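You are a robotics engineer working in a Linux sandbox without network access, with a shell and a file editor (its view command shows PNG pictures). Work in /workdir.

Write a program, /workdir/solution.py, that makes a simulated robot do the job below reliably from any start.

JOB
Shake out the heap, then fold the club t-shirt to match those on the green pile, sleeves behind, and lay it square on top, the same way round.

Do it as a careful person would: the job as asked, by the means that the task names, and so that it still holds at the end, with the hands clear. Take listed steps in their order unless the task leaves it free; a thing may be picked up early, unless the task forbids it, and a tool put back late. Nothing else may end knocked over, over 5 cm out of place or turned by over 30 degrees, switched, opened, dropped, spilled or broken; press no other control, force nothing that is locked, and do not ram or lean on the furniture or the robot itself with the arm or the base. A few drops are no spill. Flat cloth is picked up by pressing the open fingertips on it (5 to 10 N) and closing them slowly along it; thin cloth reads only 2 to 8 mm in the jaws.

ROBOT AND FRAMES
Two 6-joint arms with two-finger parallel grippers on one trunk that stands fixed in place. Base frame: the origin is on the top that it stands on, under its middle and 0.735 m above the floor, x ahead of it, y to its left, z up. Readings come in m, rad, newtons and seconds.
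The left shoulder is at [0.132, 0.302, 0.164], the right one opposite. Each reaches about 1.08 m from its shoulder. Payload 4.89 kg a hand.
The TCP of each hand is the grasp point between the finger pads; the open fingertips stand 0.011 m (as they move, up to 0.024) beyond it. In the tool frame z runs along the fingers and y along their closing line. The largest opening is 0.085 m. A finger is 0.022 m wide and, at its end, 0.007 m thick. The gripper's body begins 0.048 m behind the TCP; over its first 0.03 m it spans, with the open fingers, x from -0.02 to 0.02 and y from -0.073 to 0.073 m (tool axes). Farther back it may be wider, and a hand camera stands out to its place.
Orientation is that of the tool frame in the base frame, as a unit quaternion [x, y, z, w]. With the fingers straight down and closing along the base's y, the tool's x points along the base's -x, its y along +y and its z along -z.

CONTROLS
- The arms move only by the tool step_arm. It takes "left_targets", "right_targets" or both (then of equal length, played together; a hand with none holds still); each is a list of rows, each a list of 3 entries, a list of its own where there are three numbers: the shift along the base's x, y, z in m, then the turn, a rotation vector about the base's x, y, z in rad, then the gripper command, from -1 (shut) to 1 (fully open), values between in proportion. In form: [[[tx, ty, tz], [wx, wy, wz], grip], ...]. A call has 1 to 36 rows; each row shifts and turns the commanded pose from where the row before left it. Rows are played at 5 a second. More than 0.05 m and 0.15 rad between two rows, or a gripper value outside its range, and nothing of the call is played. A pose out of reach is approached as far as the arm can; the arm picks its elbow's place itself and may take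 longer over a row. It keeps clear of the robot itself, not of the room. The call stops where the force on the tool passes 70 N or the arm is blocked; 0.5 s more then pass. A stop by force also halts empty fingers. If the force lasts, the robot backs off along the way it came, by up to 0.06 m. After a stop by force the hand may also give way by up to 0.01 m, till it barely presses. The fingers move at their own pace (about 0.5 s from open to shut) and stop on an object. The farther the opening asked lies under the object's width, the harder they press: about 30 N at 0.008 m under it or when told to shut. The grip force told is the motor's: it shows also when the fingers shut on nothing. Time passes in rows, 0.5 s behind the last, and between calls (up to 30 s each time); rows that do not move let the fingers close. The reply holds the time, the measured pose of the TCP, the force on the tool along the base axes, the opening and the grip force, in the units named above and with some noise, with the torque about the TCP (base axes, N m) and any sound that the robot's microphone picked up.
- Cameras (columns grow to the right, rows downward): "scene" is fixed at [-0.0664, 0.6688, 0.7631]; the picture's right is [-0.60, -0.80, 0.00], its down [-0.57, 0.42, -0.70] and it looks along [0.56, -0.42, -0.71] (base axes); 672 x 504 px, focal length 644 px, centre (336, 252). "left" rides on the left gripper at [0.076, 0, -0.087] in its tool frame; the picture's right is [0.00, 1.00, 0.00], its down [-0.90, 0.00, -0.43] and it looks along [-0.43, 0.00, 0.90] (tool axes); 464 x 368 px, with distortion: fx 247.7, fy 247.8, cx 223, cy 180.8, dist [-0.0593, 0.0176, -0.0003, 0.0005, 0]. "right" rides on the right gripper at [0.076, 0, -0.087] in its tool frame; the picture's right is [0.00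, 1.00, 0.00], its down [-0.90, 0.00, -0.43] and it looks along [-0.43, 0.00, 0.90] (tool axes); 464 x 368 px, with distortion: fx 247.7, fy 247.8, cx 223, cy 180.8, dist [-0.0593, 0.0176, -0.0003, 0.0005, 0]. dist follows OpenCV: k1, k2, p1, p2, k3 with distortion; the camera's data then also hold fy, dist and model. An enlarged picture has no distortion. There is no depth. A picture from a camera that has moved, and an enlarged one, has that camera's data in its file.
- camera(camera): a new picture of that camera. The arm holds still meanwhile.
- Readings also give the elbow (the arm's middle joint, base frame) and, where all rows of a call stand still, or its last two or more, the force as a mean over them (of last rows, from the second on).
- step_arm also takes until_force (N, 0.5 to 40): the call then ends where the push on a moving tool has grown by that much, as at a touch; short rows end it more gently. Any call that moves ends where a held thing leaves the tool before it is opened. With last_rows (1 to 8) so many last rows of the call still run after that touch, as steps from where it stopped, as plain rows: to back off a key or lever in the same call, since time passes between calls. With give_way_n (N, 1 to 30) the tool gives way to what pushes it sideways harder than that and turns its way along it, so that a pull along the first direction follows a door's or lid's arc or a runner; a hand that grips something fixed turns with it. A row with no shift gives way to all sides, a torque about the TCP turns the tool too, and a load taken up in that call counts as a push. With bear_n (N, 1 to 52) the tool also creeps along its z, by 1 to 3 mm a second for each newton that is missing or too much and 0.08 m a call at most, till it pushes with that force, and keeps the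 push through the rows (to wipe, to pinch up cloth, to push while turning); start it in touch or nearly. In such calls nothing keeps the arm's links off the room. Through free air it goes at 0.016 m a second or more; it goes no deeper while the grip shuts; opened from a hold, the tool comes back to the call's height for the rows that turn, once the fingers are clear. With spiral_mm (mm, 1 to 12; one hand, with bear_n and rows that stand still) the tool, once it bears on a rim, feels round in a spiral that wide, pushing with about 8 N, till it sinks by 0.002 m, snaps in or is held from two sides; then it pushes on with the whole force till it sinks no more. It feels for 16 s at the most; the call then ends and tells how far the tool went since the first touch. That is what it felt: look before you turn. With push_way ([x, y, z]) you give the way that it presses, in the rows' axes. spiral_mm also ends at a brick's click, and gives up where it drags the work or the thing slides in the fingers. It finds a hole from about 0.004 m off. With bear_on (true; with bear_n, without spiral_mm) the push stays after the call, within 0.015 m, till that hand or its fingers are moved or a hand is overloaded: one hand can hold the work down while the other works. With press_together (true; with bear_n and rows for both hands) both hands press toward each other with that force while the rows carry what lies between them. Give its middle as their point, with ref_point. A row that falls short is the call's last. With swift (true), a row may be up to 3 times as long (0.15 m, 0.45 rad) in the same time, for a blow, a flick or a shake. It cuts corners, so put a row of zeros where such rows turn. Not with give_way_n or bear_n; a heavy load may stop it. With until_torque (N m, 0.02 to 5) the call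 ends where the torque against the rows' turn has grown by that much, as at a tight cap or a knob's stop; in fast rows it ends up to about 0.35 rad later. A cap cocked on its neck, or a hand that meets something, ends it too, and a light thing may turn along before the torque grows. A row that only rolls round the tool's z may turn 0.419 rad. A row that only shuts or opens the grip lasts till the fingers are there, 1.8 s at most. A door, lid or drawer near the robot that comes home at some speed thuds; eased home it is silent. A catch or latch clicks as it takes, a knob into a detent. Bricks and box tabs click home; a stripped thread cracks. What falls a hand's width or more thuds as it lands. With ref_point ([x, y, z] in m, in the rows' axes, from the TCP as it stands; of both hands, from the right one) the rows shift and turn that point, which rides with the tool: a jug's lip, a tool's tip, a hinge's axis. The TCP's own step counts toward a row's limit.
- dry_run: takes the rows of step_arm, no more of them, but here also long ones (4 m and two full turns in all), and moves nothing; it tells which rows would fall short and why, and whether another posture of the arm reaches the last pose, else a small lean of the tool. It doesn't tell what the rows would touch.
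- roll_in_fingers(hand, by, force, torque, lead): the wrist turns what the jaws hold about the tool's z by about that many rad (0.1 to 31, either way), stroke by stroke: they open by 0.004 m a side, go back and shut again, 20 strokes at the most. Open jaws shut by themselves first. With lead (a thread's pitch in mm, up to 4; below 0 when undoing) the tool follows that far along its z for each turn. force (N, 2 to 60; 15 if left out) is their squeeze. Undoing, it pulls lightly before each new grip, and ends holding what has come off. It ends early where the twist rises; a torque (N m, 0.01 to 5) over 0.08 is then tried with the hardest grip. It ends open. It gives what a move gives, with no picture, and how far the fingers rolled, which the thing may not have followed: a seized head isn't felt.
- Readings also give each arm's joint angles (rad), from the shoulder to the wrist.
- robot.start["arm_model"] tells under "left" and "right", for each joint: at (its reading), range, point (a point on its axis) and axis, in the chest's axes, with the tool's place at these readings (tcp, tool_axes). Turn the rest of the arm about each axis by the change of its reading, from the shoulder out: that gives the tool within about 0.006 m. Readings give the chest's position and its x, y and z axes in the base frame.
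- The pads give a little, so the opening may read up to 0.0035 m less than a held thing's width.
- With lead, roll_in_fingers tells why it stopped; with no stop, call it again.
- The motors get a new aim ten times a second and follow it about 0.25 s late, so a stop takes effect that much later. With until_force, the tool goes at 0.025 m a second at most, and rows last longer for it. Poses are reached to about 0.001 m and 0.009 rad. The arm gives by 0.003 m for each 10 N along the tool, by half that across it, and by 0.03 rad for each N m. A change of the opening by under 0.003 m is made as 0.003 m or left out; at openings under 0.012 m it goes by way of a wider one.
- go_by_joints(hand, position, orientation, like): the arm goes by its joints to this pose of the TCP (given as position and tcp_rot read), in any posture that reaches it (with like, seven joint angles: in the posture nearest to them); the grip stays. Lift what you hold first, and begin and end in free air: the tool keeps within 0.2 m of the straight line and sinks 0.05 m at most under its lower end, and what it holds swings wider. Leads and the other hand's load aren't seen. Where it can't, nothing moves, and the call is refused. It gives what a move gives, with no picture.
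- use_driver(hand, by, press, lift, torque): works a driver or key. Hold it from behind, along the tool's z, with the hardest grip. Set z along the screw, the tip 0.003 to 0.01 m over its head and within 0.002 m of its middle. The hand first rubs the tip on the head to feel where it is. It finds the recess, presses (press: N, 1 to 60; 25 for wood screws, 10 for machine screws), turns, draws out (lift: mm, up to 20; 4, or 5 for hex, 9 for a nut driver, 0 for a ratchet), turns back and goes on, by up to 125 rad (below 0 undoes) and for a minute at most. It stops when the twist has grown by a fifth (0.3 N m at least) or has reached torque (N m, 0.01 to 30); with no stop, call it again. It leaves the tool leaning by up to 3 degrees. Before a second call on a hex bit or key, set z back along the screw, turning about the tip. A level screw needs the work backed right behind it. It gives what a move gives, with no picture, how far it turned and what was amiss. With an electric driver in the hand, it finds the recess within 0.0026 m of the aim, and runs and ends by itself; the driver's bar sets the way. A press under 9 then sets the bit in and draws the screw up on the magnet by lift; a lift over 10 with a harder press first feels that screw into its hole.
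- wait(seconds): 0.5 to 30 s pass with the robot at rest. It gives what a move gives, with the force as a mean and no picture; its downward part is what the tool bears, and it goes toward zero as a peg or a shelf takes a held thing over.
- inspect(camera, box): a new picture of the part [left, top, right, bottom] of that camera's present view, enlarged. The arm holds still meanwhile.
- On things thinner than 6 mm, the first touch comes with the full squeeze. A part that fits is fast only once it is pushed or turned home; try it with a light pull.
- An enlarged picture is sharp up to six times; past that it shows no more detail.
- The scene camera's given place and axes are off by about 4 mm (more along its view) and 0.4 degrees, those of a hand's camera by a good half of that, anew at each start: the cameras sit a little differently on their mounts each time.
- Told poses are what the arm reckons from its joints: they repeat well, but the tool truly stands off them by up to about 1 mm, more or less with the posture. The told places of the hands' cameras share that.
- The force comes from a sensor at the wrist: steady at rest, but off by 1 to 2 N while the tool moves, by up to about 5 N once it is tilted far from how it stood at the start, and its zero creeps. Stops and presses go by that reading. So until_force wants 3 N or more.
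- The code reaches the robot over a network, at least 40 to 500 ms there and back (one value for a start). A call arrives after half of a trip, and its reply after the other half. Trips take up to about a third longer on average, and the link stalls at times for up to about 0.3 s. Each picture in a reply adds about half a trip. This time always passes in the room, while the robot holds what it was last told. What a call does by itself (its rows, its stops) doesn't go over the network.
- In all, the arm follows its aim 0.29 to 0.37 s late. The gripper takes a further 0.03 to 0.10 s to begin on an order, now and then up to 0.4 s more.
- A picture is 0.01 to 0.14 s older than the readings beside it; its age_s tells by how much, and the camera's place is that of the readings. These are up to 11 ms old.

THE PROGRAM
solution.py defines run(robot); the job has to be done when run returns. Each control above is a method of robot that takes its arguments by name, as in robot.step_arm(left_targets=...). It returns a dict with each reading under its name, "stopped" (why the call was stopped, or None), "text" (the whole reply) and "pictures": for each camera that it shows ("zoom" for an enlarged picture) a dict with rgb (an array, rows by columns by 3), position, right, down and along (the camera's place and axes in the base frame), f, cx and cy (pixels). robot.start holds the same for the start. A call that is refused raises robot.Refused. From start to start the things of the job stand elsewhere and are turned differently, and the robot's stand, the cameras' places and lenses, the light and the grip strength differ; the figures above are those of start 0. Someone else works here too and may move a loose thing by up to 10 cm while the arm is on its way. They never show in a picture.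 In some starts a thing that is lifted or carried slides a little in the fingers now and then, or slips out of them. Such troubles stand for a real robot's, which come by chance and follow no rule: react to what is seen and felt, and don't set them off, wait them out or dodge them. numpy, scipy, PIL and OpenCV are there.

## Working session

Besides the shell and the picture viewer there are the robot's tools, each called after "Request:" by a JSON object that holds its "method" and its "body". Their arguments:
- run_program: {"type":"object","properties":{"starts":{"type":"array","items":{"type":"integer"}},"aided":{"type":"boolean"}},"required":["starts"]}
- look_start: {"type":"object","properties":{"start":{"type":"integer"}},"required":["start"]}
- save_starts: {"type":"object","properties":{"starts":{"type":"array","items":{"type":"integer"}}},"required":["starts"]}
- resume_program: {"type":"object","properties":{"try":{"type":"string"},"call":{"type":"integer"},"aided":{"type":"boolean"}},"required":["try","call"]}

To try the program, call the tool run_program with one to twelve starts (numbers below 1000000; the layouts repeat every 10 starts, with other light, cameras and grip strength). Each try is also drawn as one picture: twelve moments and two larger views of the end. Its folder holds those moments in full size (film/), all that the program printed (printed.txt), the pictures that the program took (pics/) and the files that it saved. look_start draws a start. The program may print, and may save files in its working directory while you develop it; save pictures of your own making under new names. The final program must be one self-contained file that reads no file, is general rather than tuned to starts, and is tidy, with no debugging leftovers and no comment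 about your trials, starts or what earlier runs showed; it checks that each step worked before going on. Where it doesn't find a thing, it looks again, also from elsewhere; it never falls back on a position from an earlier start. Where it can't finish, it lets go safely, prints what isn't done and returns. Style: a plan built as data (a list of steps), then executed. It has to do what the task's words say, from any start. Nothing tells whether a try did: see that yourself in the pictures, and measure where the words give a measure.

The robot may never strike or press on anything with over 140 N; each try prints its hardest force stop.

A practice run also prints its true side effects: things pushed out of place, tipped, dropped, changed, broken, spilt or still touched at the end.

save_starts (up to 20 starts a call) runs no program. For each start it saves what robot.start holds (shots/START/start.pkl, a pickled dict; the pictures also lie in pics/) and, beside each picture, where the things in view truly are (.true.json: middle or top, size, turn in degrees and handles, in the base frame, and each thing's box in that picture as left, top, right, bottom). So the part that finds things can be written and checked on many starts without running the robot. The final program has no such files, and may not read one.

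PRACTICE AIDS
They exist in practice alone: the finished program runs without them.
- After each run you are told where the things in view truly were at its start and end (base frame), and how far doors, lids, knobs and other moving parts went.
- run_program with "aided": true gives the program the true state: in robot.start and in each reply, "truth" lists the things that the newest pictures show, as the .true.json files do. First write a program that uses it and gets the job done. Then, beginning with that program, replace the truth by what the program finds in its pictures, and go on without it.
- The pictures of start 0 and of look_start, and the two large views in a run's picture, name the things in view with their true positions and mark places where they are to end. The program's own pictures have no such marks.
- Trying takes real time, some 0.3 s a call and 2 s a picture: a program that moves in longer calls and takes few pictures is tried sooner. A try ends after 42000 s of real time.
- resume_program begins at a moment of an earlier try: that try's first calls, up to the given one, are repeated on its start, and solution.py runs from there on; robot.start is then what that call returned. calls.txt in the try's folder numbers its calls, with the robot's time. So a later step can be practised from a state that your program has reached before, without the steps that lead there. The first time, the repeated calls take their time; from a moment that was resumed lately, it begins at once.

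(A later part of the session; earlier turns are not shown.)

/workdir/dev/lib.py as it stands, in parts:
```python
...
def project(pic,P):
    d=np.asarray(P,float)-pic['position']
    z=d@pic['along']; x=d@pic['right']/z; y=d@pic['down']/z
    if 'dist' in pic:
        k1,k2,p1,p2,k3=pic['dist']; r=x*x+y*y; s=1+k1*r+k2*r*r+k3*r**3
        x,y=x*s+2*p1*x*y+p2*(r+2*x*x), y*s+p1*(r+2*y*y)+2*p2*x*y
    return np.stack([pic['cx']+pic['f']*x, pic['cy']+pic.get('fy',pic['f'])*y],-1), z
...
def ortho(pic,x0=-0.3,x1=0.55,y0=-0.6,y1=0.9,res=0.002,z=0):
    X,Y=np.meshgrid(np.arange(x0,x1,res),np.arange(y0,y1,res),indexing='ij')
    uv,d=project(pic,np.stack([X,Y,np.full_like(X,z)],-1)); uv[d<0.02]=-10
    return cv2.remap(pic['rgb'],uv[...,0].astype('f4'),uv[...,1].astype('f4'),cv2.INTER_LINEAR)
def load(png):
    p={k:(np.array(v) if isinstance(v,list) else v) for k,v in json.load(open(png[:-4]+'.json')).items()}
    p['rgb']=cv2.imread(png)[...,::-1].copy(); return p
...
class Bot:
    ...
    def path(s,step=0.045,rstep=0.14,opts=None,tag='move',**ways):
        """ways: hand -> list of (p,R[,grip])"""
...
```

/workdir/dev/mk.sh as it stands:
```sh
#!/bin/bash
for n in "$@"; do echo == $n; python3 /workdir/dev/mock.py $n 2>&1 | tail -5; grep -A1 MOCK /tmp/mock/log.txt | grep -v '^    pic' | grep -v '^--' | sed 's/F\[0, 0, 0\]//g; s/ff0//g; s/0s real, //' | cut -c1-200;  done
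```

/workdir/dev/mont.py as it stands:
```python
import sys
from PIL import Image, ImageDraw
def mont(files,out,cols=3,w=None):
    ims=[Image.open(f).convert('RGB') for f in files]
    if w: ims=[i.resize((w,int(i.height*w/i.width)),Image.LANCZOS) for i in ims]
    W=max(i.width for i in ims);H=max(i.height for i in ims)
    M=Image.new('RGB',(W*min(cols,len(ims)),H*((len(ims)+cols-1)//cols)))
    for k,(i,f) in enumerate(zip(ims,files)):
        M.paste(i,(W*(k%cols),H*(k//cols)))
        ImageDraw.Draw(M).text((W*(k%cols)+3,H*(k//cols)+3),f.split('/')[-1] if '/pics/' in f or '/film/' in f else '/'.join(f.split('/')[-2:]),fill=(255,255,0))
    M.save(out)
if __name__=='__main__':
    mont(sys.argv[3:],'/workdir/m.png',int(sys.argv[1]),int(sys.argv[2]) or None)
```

```bash
cd /workdir; cat runs/007_start1/log.txt | sed 's/s real,//; s/ 0.0,//g; s/, /,/g' | cut -c1-230; python3 dev/mont.py 5 0 $(ls runs/007_start1/pics/*.png | tail -n +5)
```

```text
[3 4.1] move STOP stopped in row 12 (right hand): the arm was blocked; the commanded pose is now the measured one l: p[0.351,0.512,0.348] F[-1.2,-0.6,0.3] o0.0852 ff0.1 j[-0.58,-0.28,1.77,1.17,1.78,-0.55] r: p[0.273,-0.033,0.457] 
   SHORT left 0.024 0.06 1.0]]
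hardest press of base,trunk or arm so far: 262 N
stops so far: 1
stopped in row 12 (right hand): the arm was blocked; the commanded pose is now the measured one
   SHORT right 0.055 0.198 1.0]]
hardest press of base,trunk or arm so far: 262 N
stops so far: 1
stopped in row 12 (right hand): the arm was blocked; the commanded pose is now the measured one
    pic left [[0.335,0.527,0.002],[0.271,0.474,0.005],[0.216,0.489,0.001],[0.396,0.488,0.001]] [0.249,0.367,0.009] 0.17
[6 6.2] move  l: p[0.4,0.507,0.091] F[-0.2,-0.1,0.4] o0.0595 ff0.1 j[-0.64,-0.18,2.44,2.25,1.57,0.05]
    pic left [[0.335,0.527,0.002],[0.271,0.474,0.005],[0.216,0.489,0.001],[0.396,0.488,0.001]] [0.249,0.367,0.009] 0.17
[10 7.4] move  l: p[0.401,0.508,0.028] F[-0.1,-0.4,0.0] o0.06 ff0.1 j[-0.64,-0.0,2.52,2.52,1.57,0.05]
[70 11.5] press  l: p[0.4,0.507,0.025] F[0.4,-0.3,1.9] o0.004 ff28.7 j[-0.64,2.53,2.52,1.57,0.04]
[169 16.4] move  l: p[0.35,0.24,0.798] F[0.4,-0.3,-1.3] o0.004 ff29.2 j[0.15,-0.22,0.71,1.15,1.57,0.0]
    pic right [[0.312,0.186,0.5],[0.398,0.274,0.318],[0.372,0.228,0.322],[0.351,0.241,0.768]] [0.302,0.181,0.535] 0.11
[217 19.2] shake  l: p[0.35,0.24,0.799] F[0.5,-0.1,-1.2] o0.004 ff28.6 j[0.15,-0.22,0.7,1.14,1.57,0.0]
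    pic right [[0.305,0.189,0.502],[0.39,0.291,0.32],[0.367,0.238,0.322],[0.351,0.241,0.769]] [0.297,0.184,0.535] 0.11
[246 21.1] move  r: p[0.31,0.145,0.36] F[1.4,2.8,4.0] o0.0852 ff0.1 j[0.94,0.12,2.18,3.6,1.57,0.0]
    pic right [[0.305,0.189,0.502],[0.39,0.289,0.319],[0.365,0.234,0.322],[0.351,0.241,0.769]] [0.296,0.185,0.535] 0.11
    tip [0.372,0.232,0.321] [0.367,0.23,0.317] [0.377,0.244,0.318] 0.0008
[296 24.3] move  r: p[0.378,0.246,0.335] F[1.0,3.2,3.7] o0.0024 ff28.6 j[0.94,0.41,1.87,3.59,1.57,0.0]
    taken [[0.306,0.19,0.501],[0.39,0.292,0.319],[0.366,0.231,0.322],[0.351,0.241,0.768]] [0.297,0.185,0.535] 0.11
[378 30.3] move STOP stopped in row 18 (left hand): the arm was blocked (upper arm on something outside); the commanded pose is now the measured one l: p[0.28,0.151,0.511] F[-0.1,-1.0,-0.1] o0.0852 ff0.0 j[0.18,-0.79,1.91,1.75,1.1
   SHORT left 0.113 0.647 1.0]]
hardest press of base,trunk or arm so far: 262 N
stops so far: 2
stopped in row 18 (left hand): the arm was blocked (upper arm on something outside); the commanded pose is now the measured one
   SHORT right 0.109 0.288 1.0]]
hardest press of base,trunk or arm so far: 262 N
stops so far: 2
stopped in row 18 (left hand): the arm was blocked (upper arm on something outside); the commanded pose is now the measured one
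    pic left [[0.325,-0.146,0.084],[0.27,-0.176,0.267],[0.298,-0.144,0.635],[0.339,-0.082,0.137]] [0.248,-0.113,0.406] 0.09
[398 31.9] shake  r: p[0.314,-0.136,0.622] F[0.7,0.3,-0.7] o0.0024 ff28.7 j[0.47,-0.19,1.03,1.02,1.56,0.02]
    pic left [[0.318,-0.154,0.085],[0.261,-0.175,0.266],[0.298,-0.144,0.635],[0.339,-0.096,0.133]] [0.247,-0.107,0.404] 0.09
turn -154.1811699207202
[433 35.1] move  r: p[0.315,-0.136,0.622] F[0.0,-0.4] o0.0024 ff29.2 j[0.48,-0.05,0.84,0.79,1.58,1.6]
    pic left [[0.29,-0.141,0.078],[0.267,-0.085,0.259],[0.309,-0.123,0.638],[0.346,-0.16,0.128]] [0.348,-0.068,0.399] 0.09
[463 38.0] move  r: p[0.315,-0.136,0.622] F[0.3,-0.4,-0.4] o0.0024 ff29.0 j[0.48,-0.05,0.85,0.8,1.57,2.94]
    pic left [[0.306,-0.111,0.076],[0.359,-0.082,0.258],[0.325,-0.129,0.638],[0.295,-0.172,0.126]] [0.386,-0.159,0.397] 0.09
[482 39.9] move STOP stopped in row 3 (left hand): the arm was blocked; the commanded pose is now the measured one l: p[0.291,0.14,0.485] F[-0.1,-1.4,-0.5] o0.0852 ff0.0 j[0.22,-0.78,2.0,1.88,1.19,-0.29]
   SHORT left 0.411 0.527 1.0]]
hardest press of base,trunk or arm so far: 262 N
stops so far: 3
stopped in row 3 (left hand): the arm was blocked; the commanded pose is now the measured one
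    pic left [[0.307,-0.113,0.076],[0.356,-0.079,0.258],[0.325,-0.129,0.638],[0.3,-0.175,0.126]] [0.388,-0.155,0.398] 0.09
[531 44.7] move STOP stopped in row 16 (left hand): the arm was blocked (forearm on something outside); the commanded pose is now the measured one l: p[0.301,-0.105,0.091] F[-0.1,-1.3,0.0] o0.0852 ff0.1 j[0.91,0.76,2.36,4.34,1.57,
   SHORT left 0.028 0.005 0]]
hardest press of base,trunk or arm so far: 262 N
stops so far: 4
stopped in row 16 (left hand): the arm was blocked (forearm on something outside); the commanded pose is now the measured one
    taken [[0.305,-0.113,0.076],[0.353,-0.077,0.258],[0.325,-0.129,0.638],[0.301,-0.175,0.126]] [0.388,-0.153,0.398] 0.09
D 0.5322976798747107
[598 49.4] move  l: p[0.314,0.101,0.335] F[-0.2,-1.1,-0.8] o0.0029 ff28.9 j[0.54,-0.49,2.13,2.07,1.54,-0.08] r: p[0.322,-0.22,0.6] F[0.4,1.3,0.5] o0.0024 ff28.7 j[0.18,-0.51,1.42,1.34,1.51,-0.13]
[650 52.3] move  l: p[0.331,0.246,0.58] F[-0.4,-1.1,-0.6] o0.0029 ff28.5 j[-0.0,-0.32,1.19,0.88,1.4,-1.58] r: p[0.331,-0.246,0.58] F[0.6,0.4,-0.2] o0.0024 ff29.3 j[-0.0,-0.32,1.19,0.88,1.4,-1.58]
    pic scene [[0.331,0.259,0.558],[0.378,0.111,0.498],[0.331,-0.263,0.593],[0.322,0.093,0.216]] [0.355,-0.153,0.364] 0.2
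[687 54.7] stretch  l: p[0.331,0.286,0.58] F[-0.3,-2.1,-0.5] o0.0029 ff28.8 j[-0.16,-0.34,1.2,0.83,1.4,-1.73] r: p[0.331,-0.286,0.58] F[0.3,1.8,0.2] o0.0024 ff29.0 j[-0.16,-0.35,1.2,0.83,1.4,-1.73]
w 0.5669
[703 55.6] move  l: p[0.33,0.283,0.58] F[0.0,-1.1,-0.6] o0.0029 ff29.0 j[-0.16,-0.35,1.2,0.83,1.39,-1.73] r: p[0.331,-0.284,0.58] F[0.7,0.8,0.2] o0.0024 ff28.3 j[-0.15,-0.34,1.2,0.83,1.4,-1.72]
[751 58.0] shake  l: p[0.329,0.284,0.58] F[-0.2,-1.2,-0.8] o0.0029 ff28.3 j[-0.16,-0.35,1.2,0.83,1.4,-1.72] r: p[0.33,-0.283,0.58] F[0.5,1.1,-0.1] o0.0024 ff28.9 j[-0.15,-0.35,1.2,0.83,1.4,-1.72]
    pic scene [[0.329,0.296,0.557],[0.327,0.048,0.365],[0.33,-0.301,0.593],[0.344,0.091,0.24]] [0.332,-0.165,0.373] 0.13
    pic left [[0.329,0.296,0.557],[0.331,0.041,0.366],[0.33,-0.301,0.593],[0.344,0.091,0.241]] [0.33,-0.165,0.374] 0.12
[857 63.4] move  l: p[0.248,0.284,0.046] F[0.6,-0.8,-0.1] o0.0029 ff28.9 j[0.02,-0.54,2.77,2.23,1.57,-1.55] r: p[0.248,-0.284,0.047] F[0.8,0.4,-0.3] o0.0024 ff28.7 j[0.01,-0.55,2.77,2.22,1.57,-1.56]
   SHORT left 0.148 0.003 0]]
hardest press of base,trunk or arm so far: 262 N
stops so far: 4
   SHORT right 0.149 0.004 0]]
hardest press of base,trunk or arm so far: 262 N
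stops so far: 4
    pic scene [[0.248,0.3,0.027],[0.451,0.041,0.002],[0.248,-0.299,0.063],[0.481,0.102,-0.101]] [0.456,-0.161,0.002] 0.56
[887 66.2] move  l: p[0.348,0.313,0.246] F[-0.1,0.1] o0.0504 ff0.1 j[-0.09,-0.52,2.21,1.68,1.57,-1.66] r: p[0.348,-0.313,0.246] F[0.0,-0.3,0.0] o0.0508 ff0.1 j[-0.1,-0.52,2.2,1.68,1.57,-1.67]
[890 69.4] move  l: p[0.27,0.22,0.421] F[-0.5,0.4,-0.2] o0.0828 ff0.1 j[0.2,-0.29,1.57,0.86,1.49,0.18] r: p[0.27,-0.22,0.421] F[0.8,-1.2,-1.0] o0.0852 ff0.1 j[0.2,-0.29,1.57,0.86,1.49,0.18]
    pic left [[0.23,0.284,0.002],[0.453,0.038,0.002],[0.223,-0.297,0.012],[0.482,0.102,-0.102]] [0.463,-0.164,0.003] 0.58
    pic right [[0.23,0.284,0.002],[0.453,0.038,0.002],[0.223,-0.297,0.012],[0.482,0.102,-0.102]] [0.463,-0.164,0.003] 0.58
[892 71.2] move  l: p[0.35,0.4,0.42] F[-0.8,-0.2,-0.2] o0.0828 ff0.1 j[-0.3,-0.24,1.54,0.88,1.69,-0.27] r: p[0.3,0.449] F[0.6,-1.4,-0.3] o0.0852 ff0.1 j[0.64,0.14,1.13,0.9,1.32,0.6]
    pic right [[0.23,0.284,0.002],[0.453,0.038,0.002],[0.223,-0.297,0.012],[0.482,0.102,-0.102]] [0.463,-0.164,0.003] 0.58
```

View /workdir/m.png

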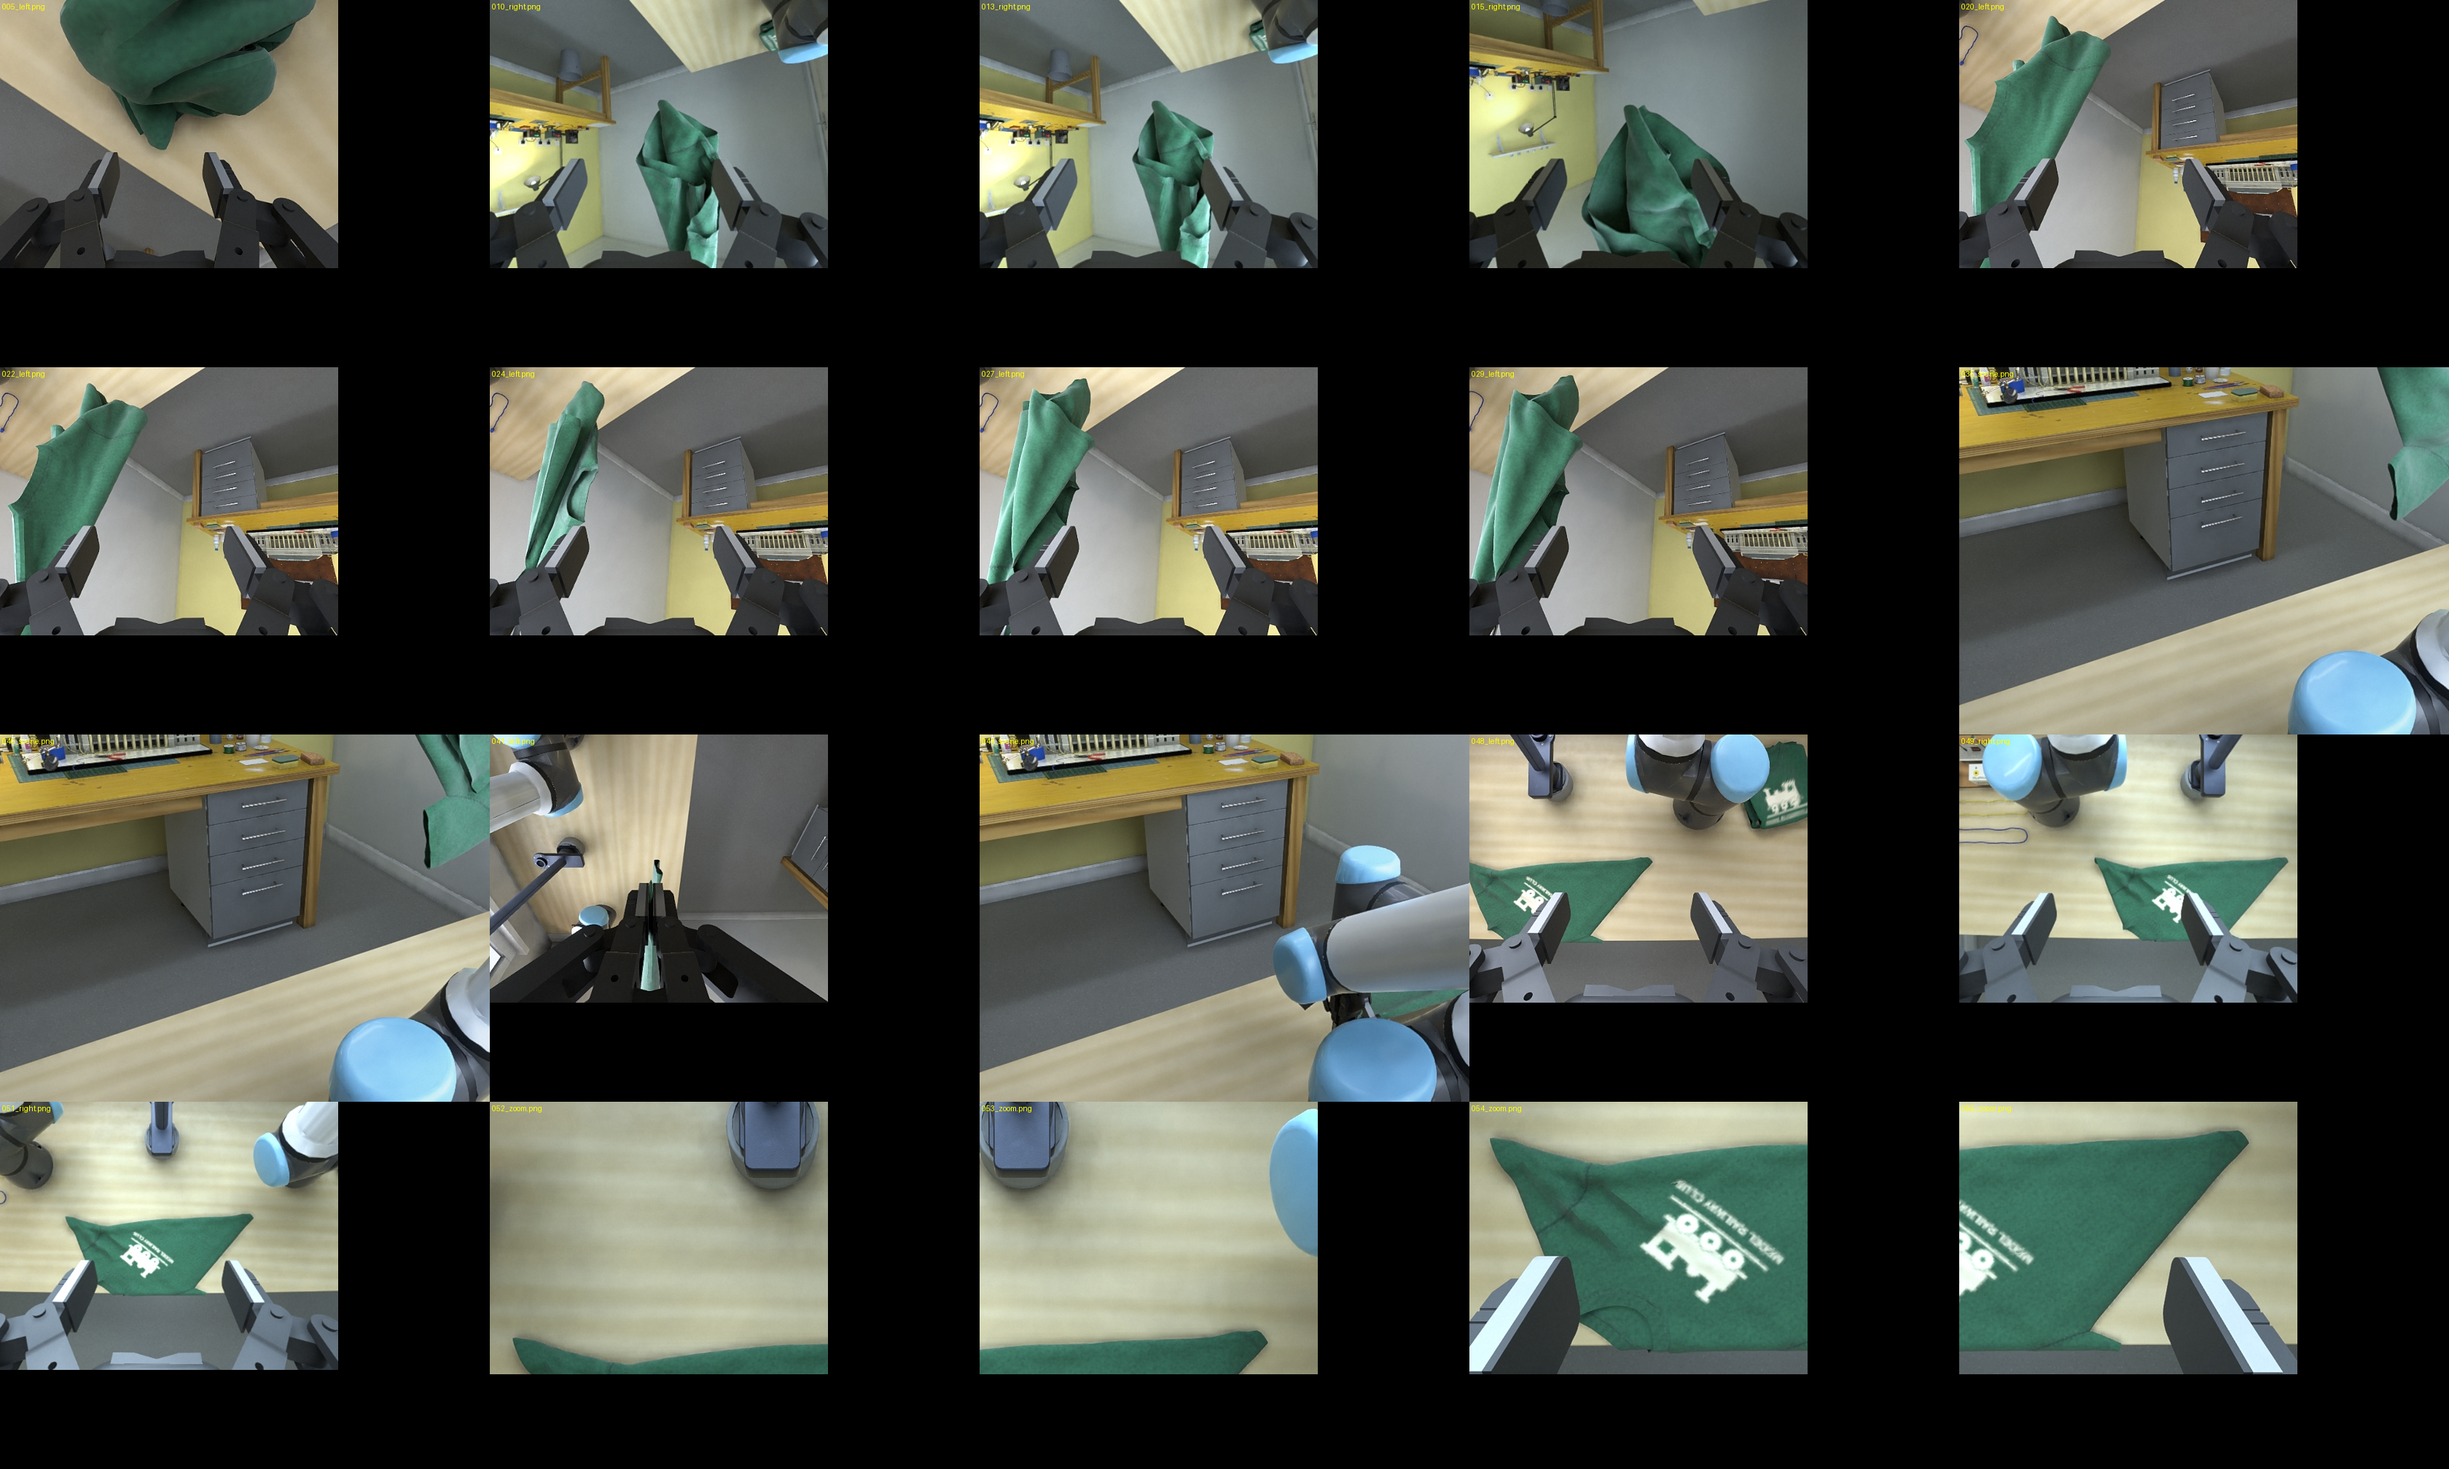

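```bash
cd /workdir
for s in 3 0 8 5 9; do echo "== $s"; grep -E "^    (pic|taken|tip)|^D|^w|STOP|press " runs/007_start$s/log.txt | sed 's/s real,//; s/, /,/g; s/0\././g' | cut -c1-150 | awk 'NR>2' | awk '{k=$3; if (k!=p) print; p=k}' | head -19; done
cat > dev/top.py <<'EOF'
import sys; sys.path.insert(0,'/workdir/dev')
from lib import *
ims=[]
for f in sys.argv[2:]:
    im=ortho(load(f),-0.1,0.55,-0.45,0.45,0.002).copy()
    for x in np.arange(0,0.55,0.1):
        for y in np.arange(-0.4,0.45,0.1): cv2.circle(im,(int((y+0.45)/0.002),int((x+0.1)/0.002)),1,(255,0,0),-1)
    cv2.putText(im,f.split('/')[-3][4:]+' '+f.split('/')[-1][:3],(2,12),0,0.45,(255,255,0)); ims.append(im)
c=int(sys.argv[1])
while len(ims)%c: ims.append(ims[0]*0)
cv2.imwrite('/workdir/m.png',np.vstack([np.hstack(ims[i:i+c]) for i in range(0,len(ims),c)])[...,::-1])
EOF
python3 dev/top.py 3 $(for s in 1 3 0 8 5 9; do ls runs/007_start$s/pics/*right.png | tail -1; done)
```

```text
== 3
hardest press of base,trunk or arm so far: 107 N
    pic left [[.331,.529,.002],[.27,.473,.005],[.214,.485,.001],[.394,.494,.001]] [.253,.365,.009] .18
[75 12.2] press  l: p[.395,.516,.026] F[1.4,.6,5.8] o.0036 ff31.1 j[-.67,-.01,.0,2.53,2.52,1.57,.12]
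    pic right [[.328,.16,.508],[.374,.284,.319],[.399,.242,.325],[.367,.229,.752]] [.278,.213,.534] .1
    pic right [[.319,.163,.508],[.366,.29,.319],[.386,.246,.323],[.366,.229,.753]] [.275,.214,.535] .11
    pic right [[.317,.163,.508],[.361,.29,.319],[.382,.244,.322],[.366,.23,.753]] [.273,.215,.535] .1
    tip [.378,.229,.332] [.36,.234,.319] [.401,.29,.316] .0056
    taken [[.311,.177,.506],[.413,.334,.328],[.4,.289,.325],[.366,.228,.753]] [.28,.219,.532] .11
[444 36.2] move STOP stopped in row 19 (left hand): the arm was blocked (upper arm on something outside); the commanded pose is now the measured one l
hardest press of base,trunk or arm so far: 110 N
    pic left [[.31,-.118,.088],[.291,-.158,.268],[.307,-.143,.625],[.343,-.154,.132]] [.4,-.099,.4] .09
    pic left [[.3,-.125,.091],[.28,-.158,.268],[.307,-.143,.625],[.335,-.163,.132]] [.396,-.103,.398] .09
    pic left [[.307,-.12,.086],[.276,-.141,.261],[.307,-.14,.627],[.319,-.176,.129]] [.402,-.137,.393] .09
    pic left [[.306,-.122,.085],[.275,-.145,.261],[.307,-.139,.627],[.322,-.176,.129]] [.402,-.136,.393] .09
[511 43.0] move STOP stopped in row 3 (left hand): the arm was blocked; the commanded pose is now the measured one l: p[.294,.134,.479] F[.1,-1.4,.1] 
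hardest press of base,trunk or arm so far: 110 N
    pic left [[.309,-.117,.085],[.275,-.137,.261],[.307,-.139,.627],[.318,-.176,.129]] [.401,-.137,.393] .09
[560 48.2] move STOP stopped in row 17 (left hand): the held thing left the tool; the commanded pose is now the measured one l: p[.317,-.126,.081] F[.
    taken [[.311,-.12,.081],[.277,-.142,.261],[.307,-.139,.627],[.322,-.176,.129]] [.401,-.134,.393] .09
== 0
hardest press of base,trunk or arm so far: 117 N
    pic left [[.24,.516,.002],[.264,.437,.005],[.229,.392,.001],[.298,.558,.001]] [.354,.375,.009] .17
[96 16.3] press  l: p[.284,.566,.026] F[.3,.0,6.4] o.0043 ff29.6 j[-1.11,-.27,.0,2.74,2.46,1.57,.8]
    pic right [[.308,.178,.508],[.395,.263,.324],[.369,.255,.328],[.349,.239,.774]] [.275,.215,.539] .11
    pic right [[.312,.173,.508],[.396,.265,.324],[.37,.254,.327],[.349,.239,.774]] [.277,.208,.539] .11
    pic right [[.31,.174,.508],[.391,.267,.324],[.368,.253,.327],[.349,.239,.774]] [.275,.211,.539] .11
    tip [.353,.239,.336] [.349,.241,.326] [.365,.266,.327] .0014
    taken [[.313,.177,.507],[.413,.289,.328],[.376,.28,.324],[.349,.239,.774]] [.276,.213,.538] .11
D .45635749144722065
    pic scene [[.277,-.038,.516],[.32,-.203,.515],[.33,-.218,.558],[.329,.223,.558]] [.282,.01,.47] .23
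[635 4.7] stretch STOP stopped in row 5 (left hand): the force on the tool changed by as much as was asked; the commanded pose now lies on the row's l
w .4383
    pic scene [[.28,-.025,.517],[.325,-.213,.513],[.331,-.231,.558],[.329,.234,.556]] [.287,.015,.471] .21
    pic left [[.28,-.025,.517],[.324,-.213,.513],[.331,-.231,.558],[.329,.234,.556]] [.287,.015,.471] .21
    pic scene [[.386,-.019,.026],[.431,-.204,.007],[.461,-.234,.021],[.459,.236,.022]] [.357,.018,.002] .29
    pic left [[.536,.155,-.733],[.481,.057,-.734],[.455,-.024,-.734],[.62,.031,-.726]] [.546,-.091,-.724] .27
== 8
hardest press of base,trunk or arm so far: 139 N
    pic left [[.381,.458,.002],[.302,.483,.005],[.285,.537,.001],[.383,.386,.001]] [.201,.444,.009] .18
[78 12.4] press  l: p[.401,.393,.026] F[-.7,1.1,1.6] o.0041 ff37.6 j[-.33,-.03,.0,2.56,2.53,1.57,-.69]
    pic right [[.311,.185,.501],[.384,.286,.318],[.377,.227,.323],[.355,.237,.759]] [.296,.187,.535] .11
    pic right [[.303,.189,.501],[.376,.294,.317],[.373,.227,.322],[.356,.237,.758]] [.29,.19,.535] .11
    pic right [[.302,.19,.501],[.372,.293,.317],[.371,.226,.322],[.356,.238,.758]] [.29,.191,.535] .11
    tip [.38,.229,.322] [.362,.233,.317] [.389,.263,.315] .0069
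    taken [[.304,.191,.501],[.374,.3,.318],[.378,.249,.324],[.356,.238,.758]] [.292,.191,.535] .11
D .46832608298065137
    pic scene [[.418,.238,.285],[.322,-.08,.236],[.328,-.23,.595],[.33,.218,.548]] [.287,.015,.464] .17
[465 38.0] stretch STOP stopped in row 6 (left hand): the force on the tool changed by as much as was asked; the commanded pose now lies on the row's 
w .4648
    pic scene [[.343,.268,.273],[.33,-.082,.247],[.329,-.236,.595],[.332,.232,.548]] [.284,.023,.473] .15
    pic left [[.343,.268,.273],[.331,-.082,.247],[.329,-.236,.595],[.332,.232,.548]] [.282,.023,.474] .15
    pic scene [[.191,.28,.002],[.169,-.067,.007],[.449,-.233,.055],[.452,.237,.01]] [.351,.027,.006] .59
    pic left [[.186,.29,.002],[.18,-.064,.01],[.46,-.09,-.119],[.444,.248,.017]] [.36,.049,.007] .56
== 5
hardest press of base,trunk or arm so far: 280 N
    pic left [[.28,.535,.002],[.262,.455,.005],[.209,.433,.001],[.351,.542,.001]] [.309,.356,.009] .17
    pic right [[.344,.278,.609],[.362,.245,.664],[.29,.21,.512],[.39,.322,.441]] [.447,.188,.449] .12
    pic right [[.339,.278,.61],[.357,.245,.665],[.286,.21,.514],[.377,.326,.442]] [.436,.196,.446] .11
    pic right [[.341,.278,.609],[.357,.245,.665],[.286,.211,.513],[.376,.326,.442]] [.441,.196,.447] .11
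    tip [.386,.226,.442] [.38,.225,.441] [.398,.249,.443] .0003
    taken [[.338,.283,.611],[.359,.25,.665],[.31,.203,.507],[.378,.331,.445]] [.441,.285,.455] .11
[449 31.6] move STOP stopped in row 17 (left hand): the arm was blocked (upper arm on something outside); the commanded pose is now the measured one l
hardest press of base,trunk or arm so far: 280 N
    pic left [[.379,-.16,.224],[.279,-.115,.266],[.286,-.161,.562],[.317,-.164,.473]] [.356,-.134,.628] .07
    pic left [[.376,-.136,.223],[.273,-.104,.267],[.287,-.158,.56],[.315,-.158,.472]] [.356,-.132,.628] .08
[510 36.1] move STOP stopped in row 3 (left hand): the arm was blocked; the commanded pose is now the measured one l: p[.298,.131,.478] F[.8,2.0,-2.4]
hardest press of base,trunk or arm so far: 280 N
    pic left [[.375,-.141,.223],[.275,-.104,.267],[.287,-.157,.56],[.315,-.159,.473]] [.356,-.132,.628] .08
    tip [.38,-.12,.208] [.387,-.119,.211] [.344,-.05,.272] .0031
    taken [[.382,-.143,.223],[.327,-.092,.264],[.287,-.155,.559],[.316,-.154,.471]] [.356,-.132,.628] .08
D .3913834053712549
    pic scene [[.31,.15,.278],[.309,.173,.505],[.279,-.188,.461],[.295,-.17,.368]] [.33,-.154,.528] .19
w .42579999999999996
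== 9
hardest press of base,trunk or arm so far: 91 N
    pic left [[.228,.505,.002],[.267,.432,.005],[.241,.381,.001],[.278,.557,.001]] [.367,.388,.009] .18
[198 17.4] press  l: p[.353,.387,.028] F[-1.1,-1.1,7.0] o.0068 ff13.0 j[-.36,-.18,.0,2.67,2.49,1.57,-.84]
    pic right [[.309,.233,.364],[.312,.26,.384],[.368,.169,.579],[.411,.286,.56]] [.365,.238,.796] .09
    pic right [[.303,.233,.364],[.306,.26,.383],[.366,.173,.578],[.407,.291,.558]] [.365,.239,.797] .09
    pic right [[.3,.234,.364],[.302,.261,.383],[.366,.172,.577],[.405,.29,.558]] [.365,.239,.796] .09
    tip [.304,.256,.353] [.322,.266,.364] [.298,.23,.36] .0002
    taken [[.299,.23,.367],[.314,.26,.385],[.367,.173,.577],[.405,.291,.558]] [.365,.239,.796] .09
[477 37.3] move STOP stopped in row 17 (left hand): the arm was blocked (upper arm on something outside); the commanded pose is now the measured one l
hardest press of base,trunk or arm so far: 91 N
    pic left [[.306,-.137,.615],[.331,-.121,.592],[.242,-.091,.212],[.399,-.088,.273]] [.341,-.048,.171] .1
    pic left [[.306,-.137,.616],[.331,-.121,.592],[.254,-.095,.21],[.395,-.103,.272]] [.345,-.058,.17] .09
    pic left [[.31,-.14,.617],[.321,-.116,.588],[.242,-.139,.206],[.384,-.085,.266]] [.311,-.059,.163] .09
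    pic left [[.317,-.14,.617],[.308,-.116,.588],[.264,-.184,.205],[.338,-.05,.266]] [.267,-.078,.162] .09
    pic left [[.317,-.14,.617],[.308,-.117,.588],[.259,-.18,.205],[.336,-.052,.265]] [.266,-.078,.162] .09
    taken [[.316,-.141,.619],[.308,-.116,.589],[.305,-.187,.207],[.335,-.054,.269]] [.252,-.076,.167] .09
D .03677036850508846
[824 56.7] move STOP stopped in row 7 (left hand): the force on the tool passed its limit at 70 N (the readings are from after the stop) (hand on the 
hardest press of base,trunk or arm so far: 91 N
```

View /workdir/m.png

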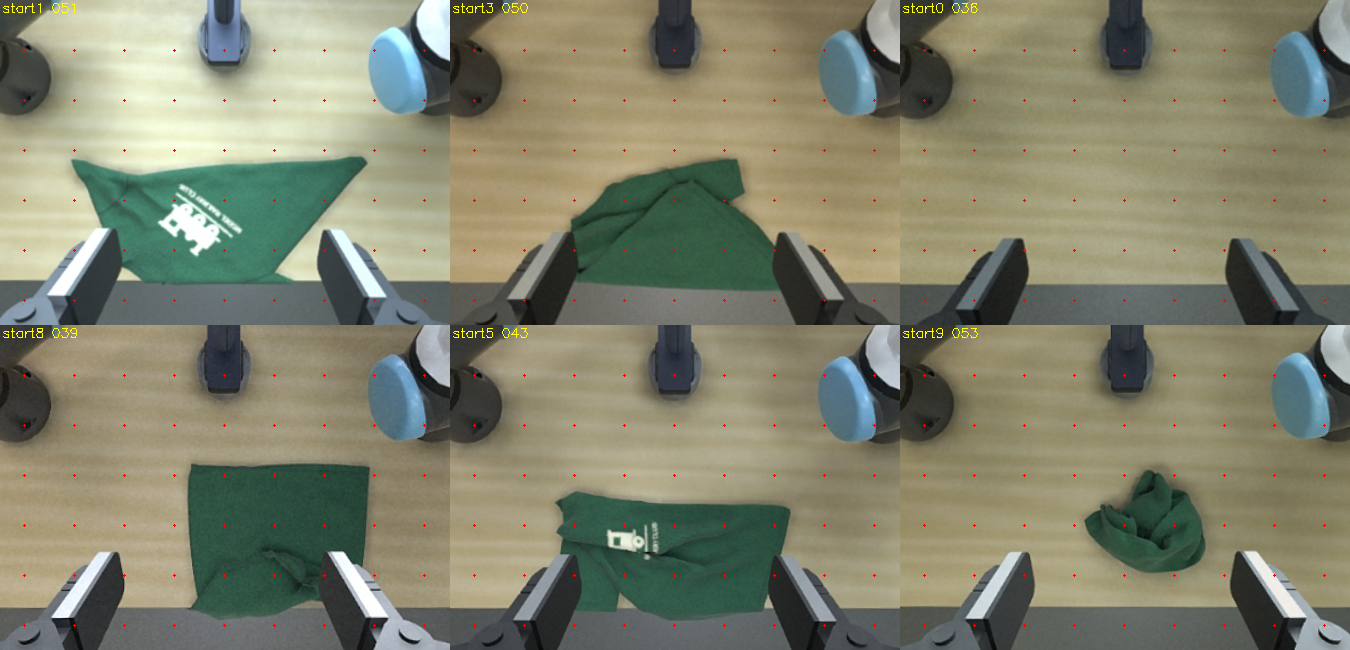

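```bash
cd /workdir
cd dev && python3 - <<'EOF'
from lib import *
P='/workdir/runs/'
fs=[P+'004_start7/pics/003_right.png',P+'004_start7/pics/007_right.png',P+'004_start7/pics/011_right.png',P+'005_start7/pics/010_scene.png',P+'005_start7/pics/011_right.png',P+'007_start1/pics/041_left.png']
ims=[]
for f in fs:
    p=load(f); im=cv2.convertScaleAbs(p['rgb'],alpha=1.5)
    for q,c in [((0.075,0,0.10),(255,0,0)),((0.03,0,0.13),(0,255,0)),((-0.03,0,0.35),(0,255,255)),((-0.09,0,0.6),(255,0,255)),((-0.06,0,0.12),(255,255,0)),((0.05,0,0),(255,255,255))]:
        uv,d=project(p,q)
        if d>0: cv2.circle(im,tuple(int(v) for v in uv),3,c,-1)
    ims.append(cv2.resize(im,(464,368)))
cv2.imwrite('/workdir/m.png',np.vstack([np.hstack(ims[:3]),np.hstack(ims[3:])])[...,::-1])
EOF
```

```text
(no output)
```

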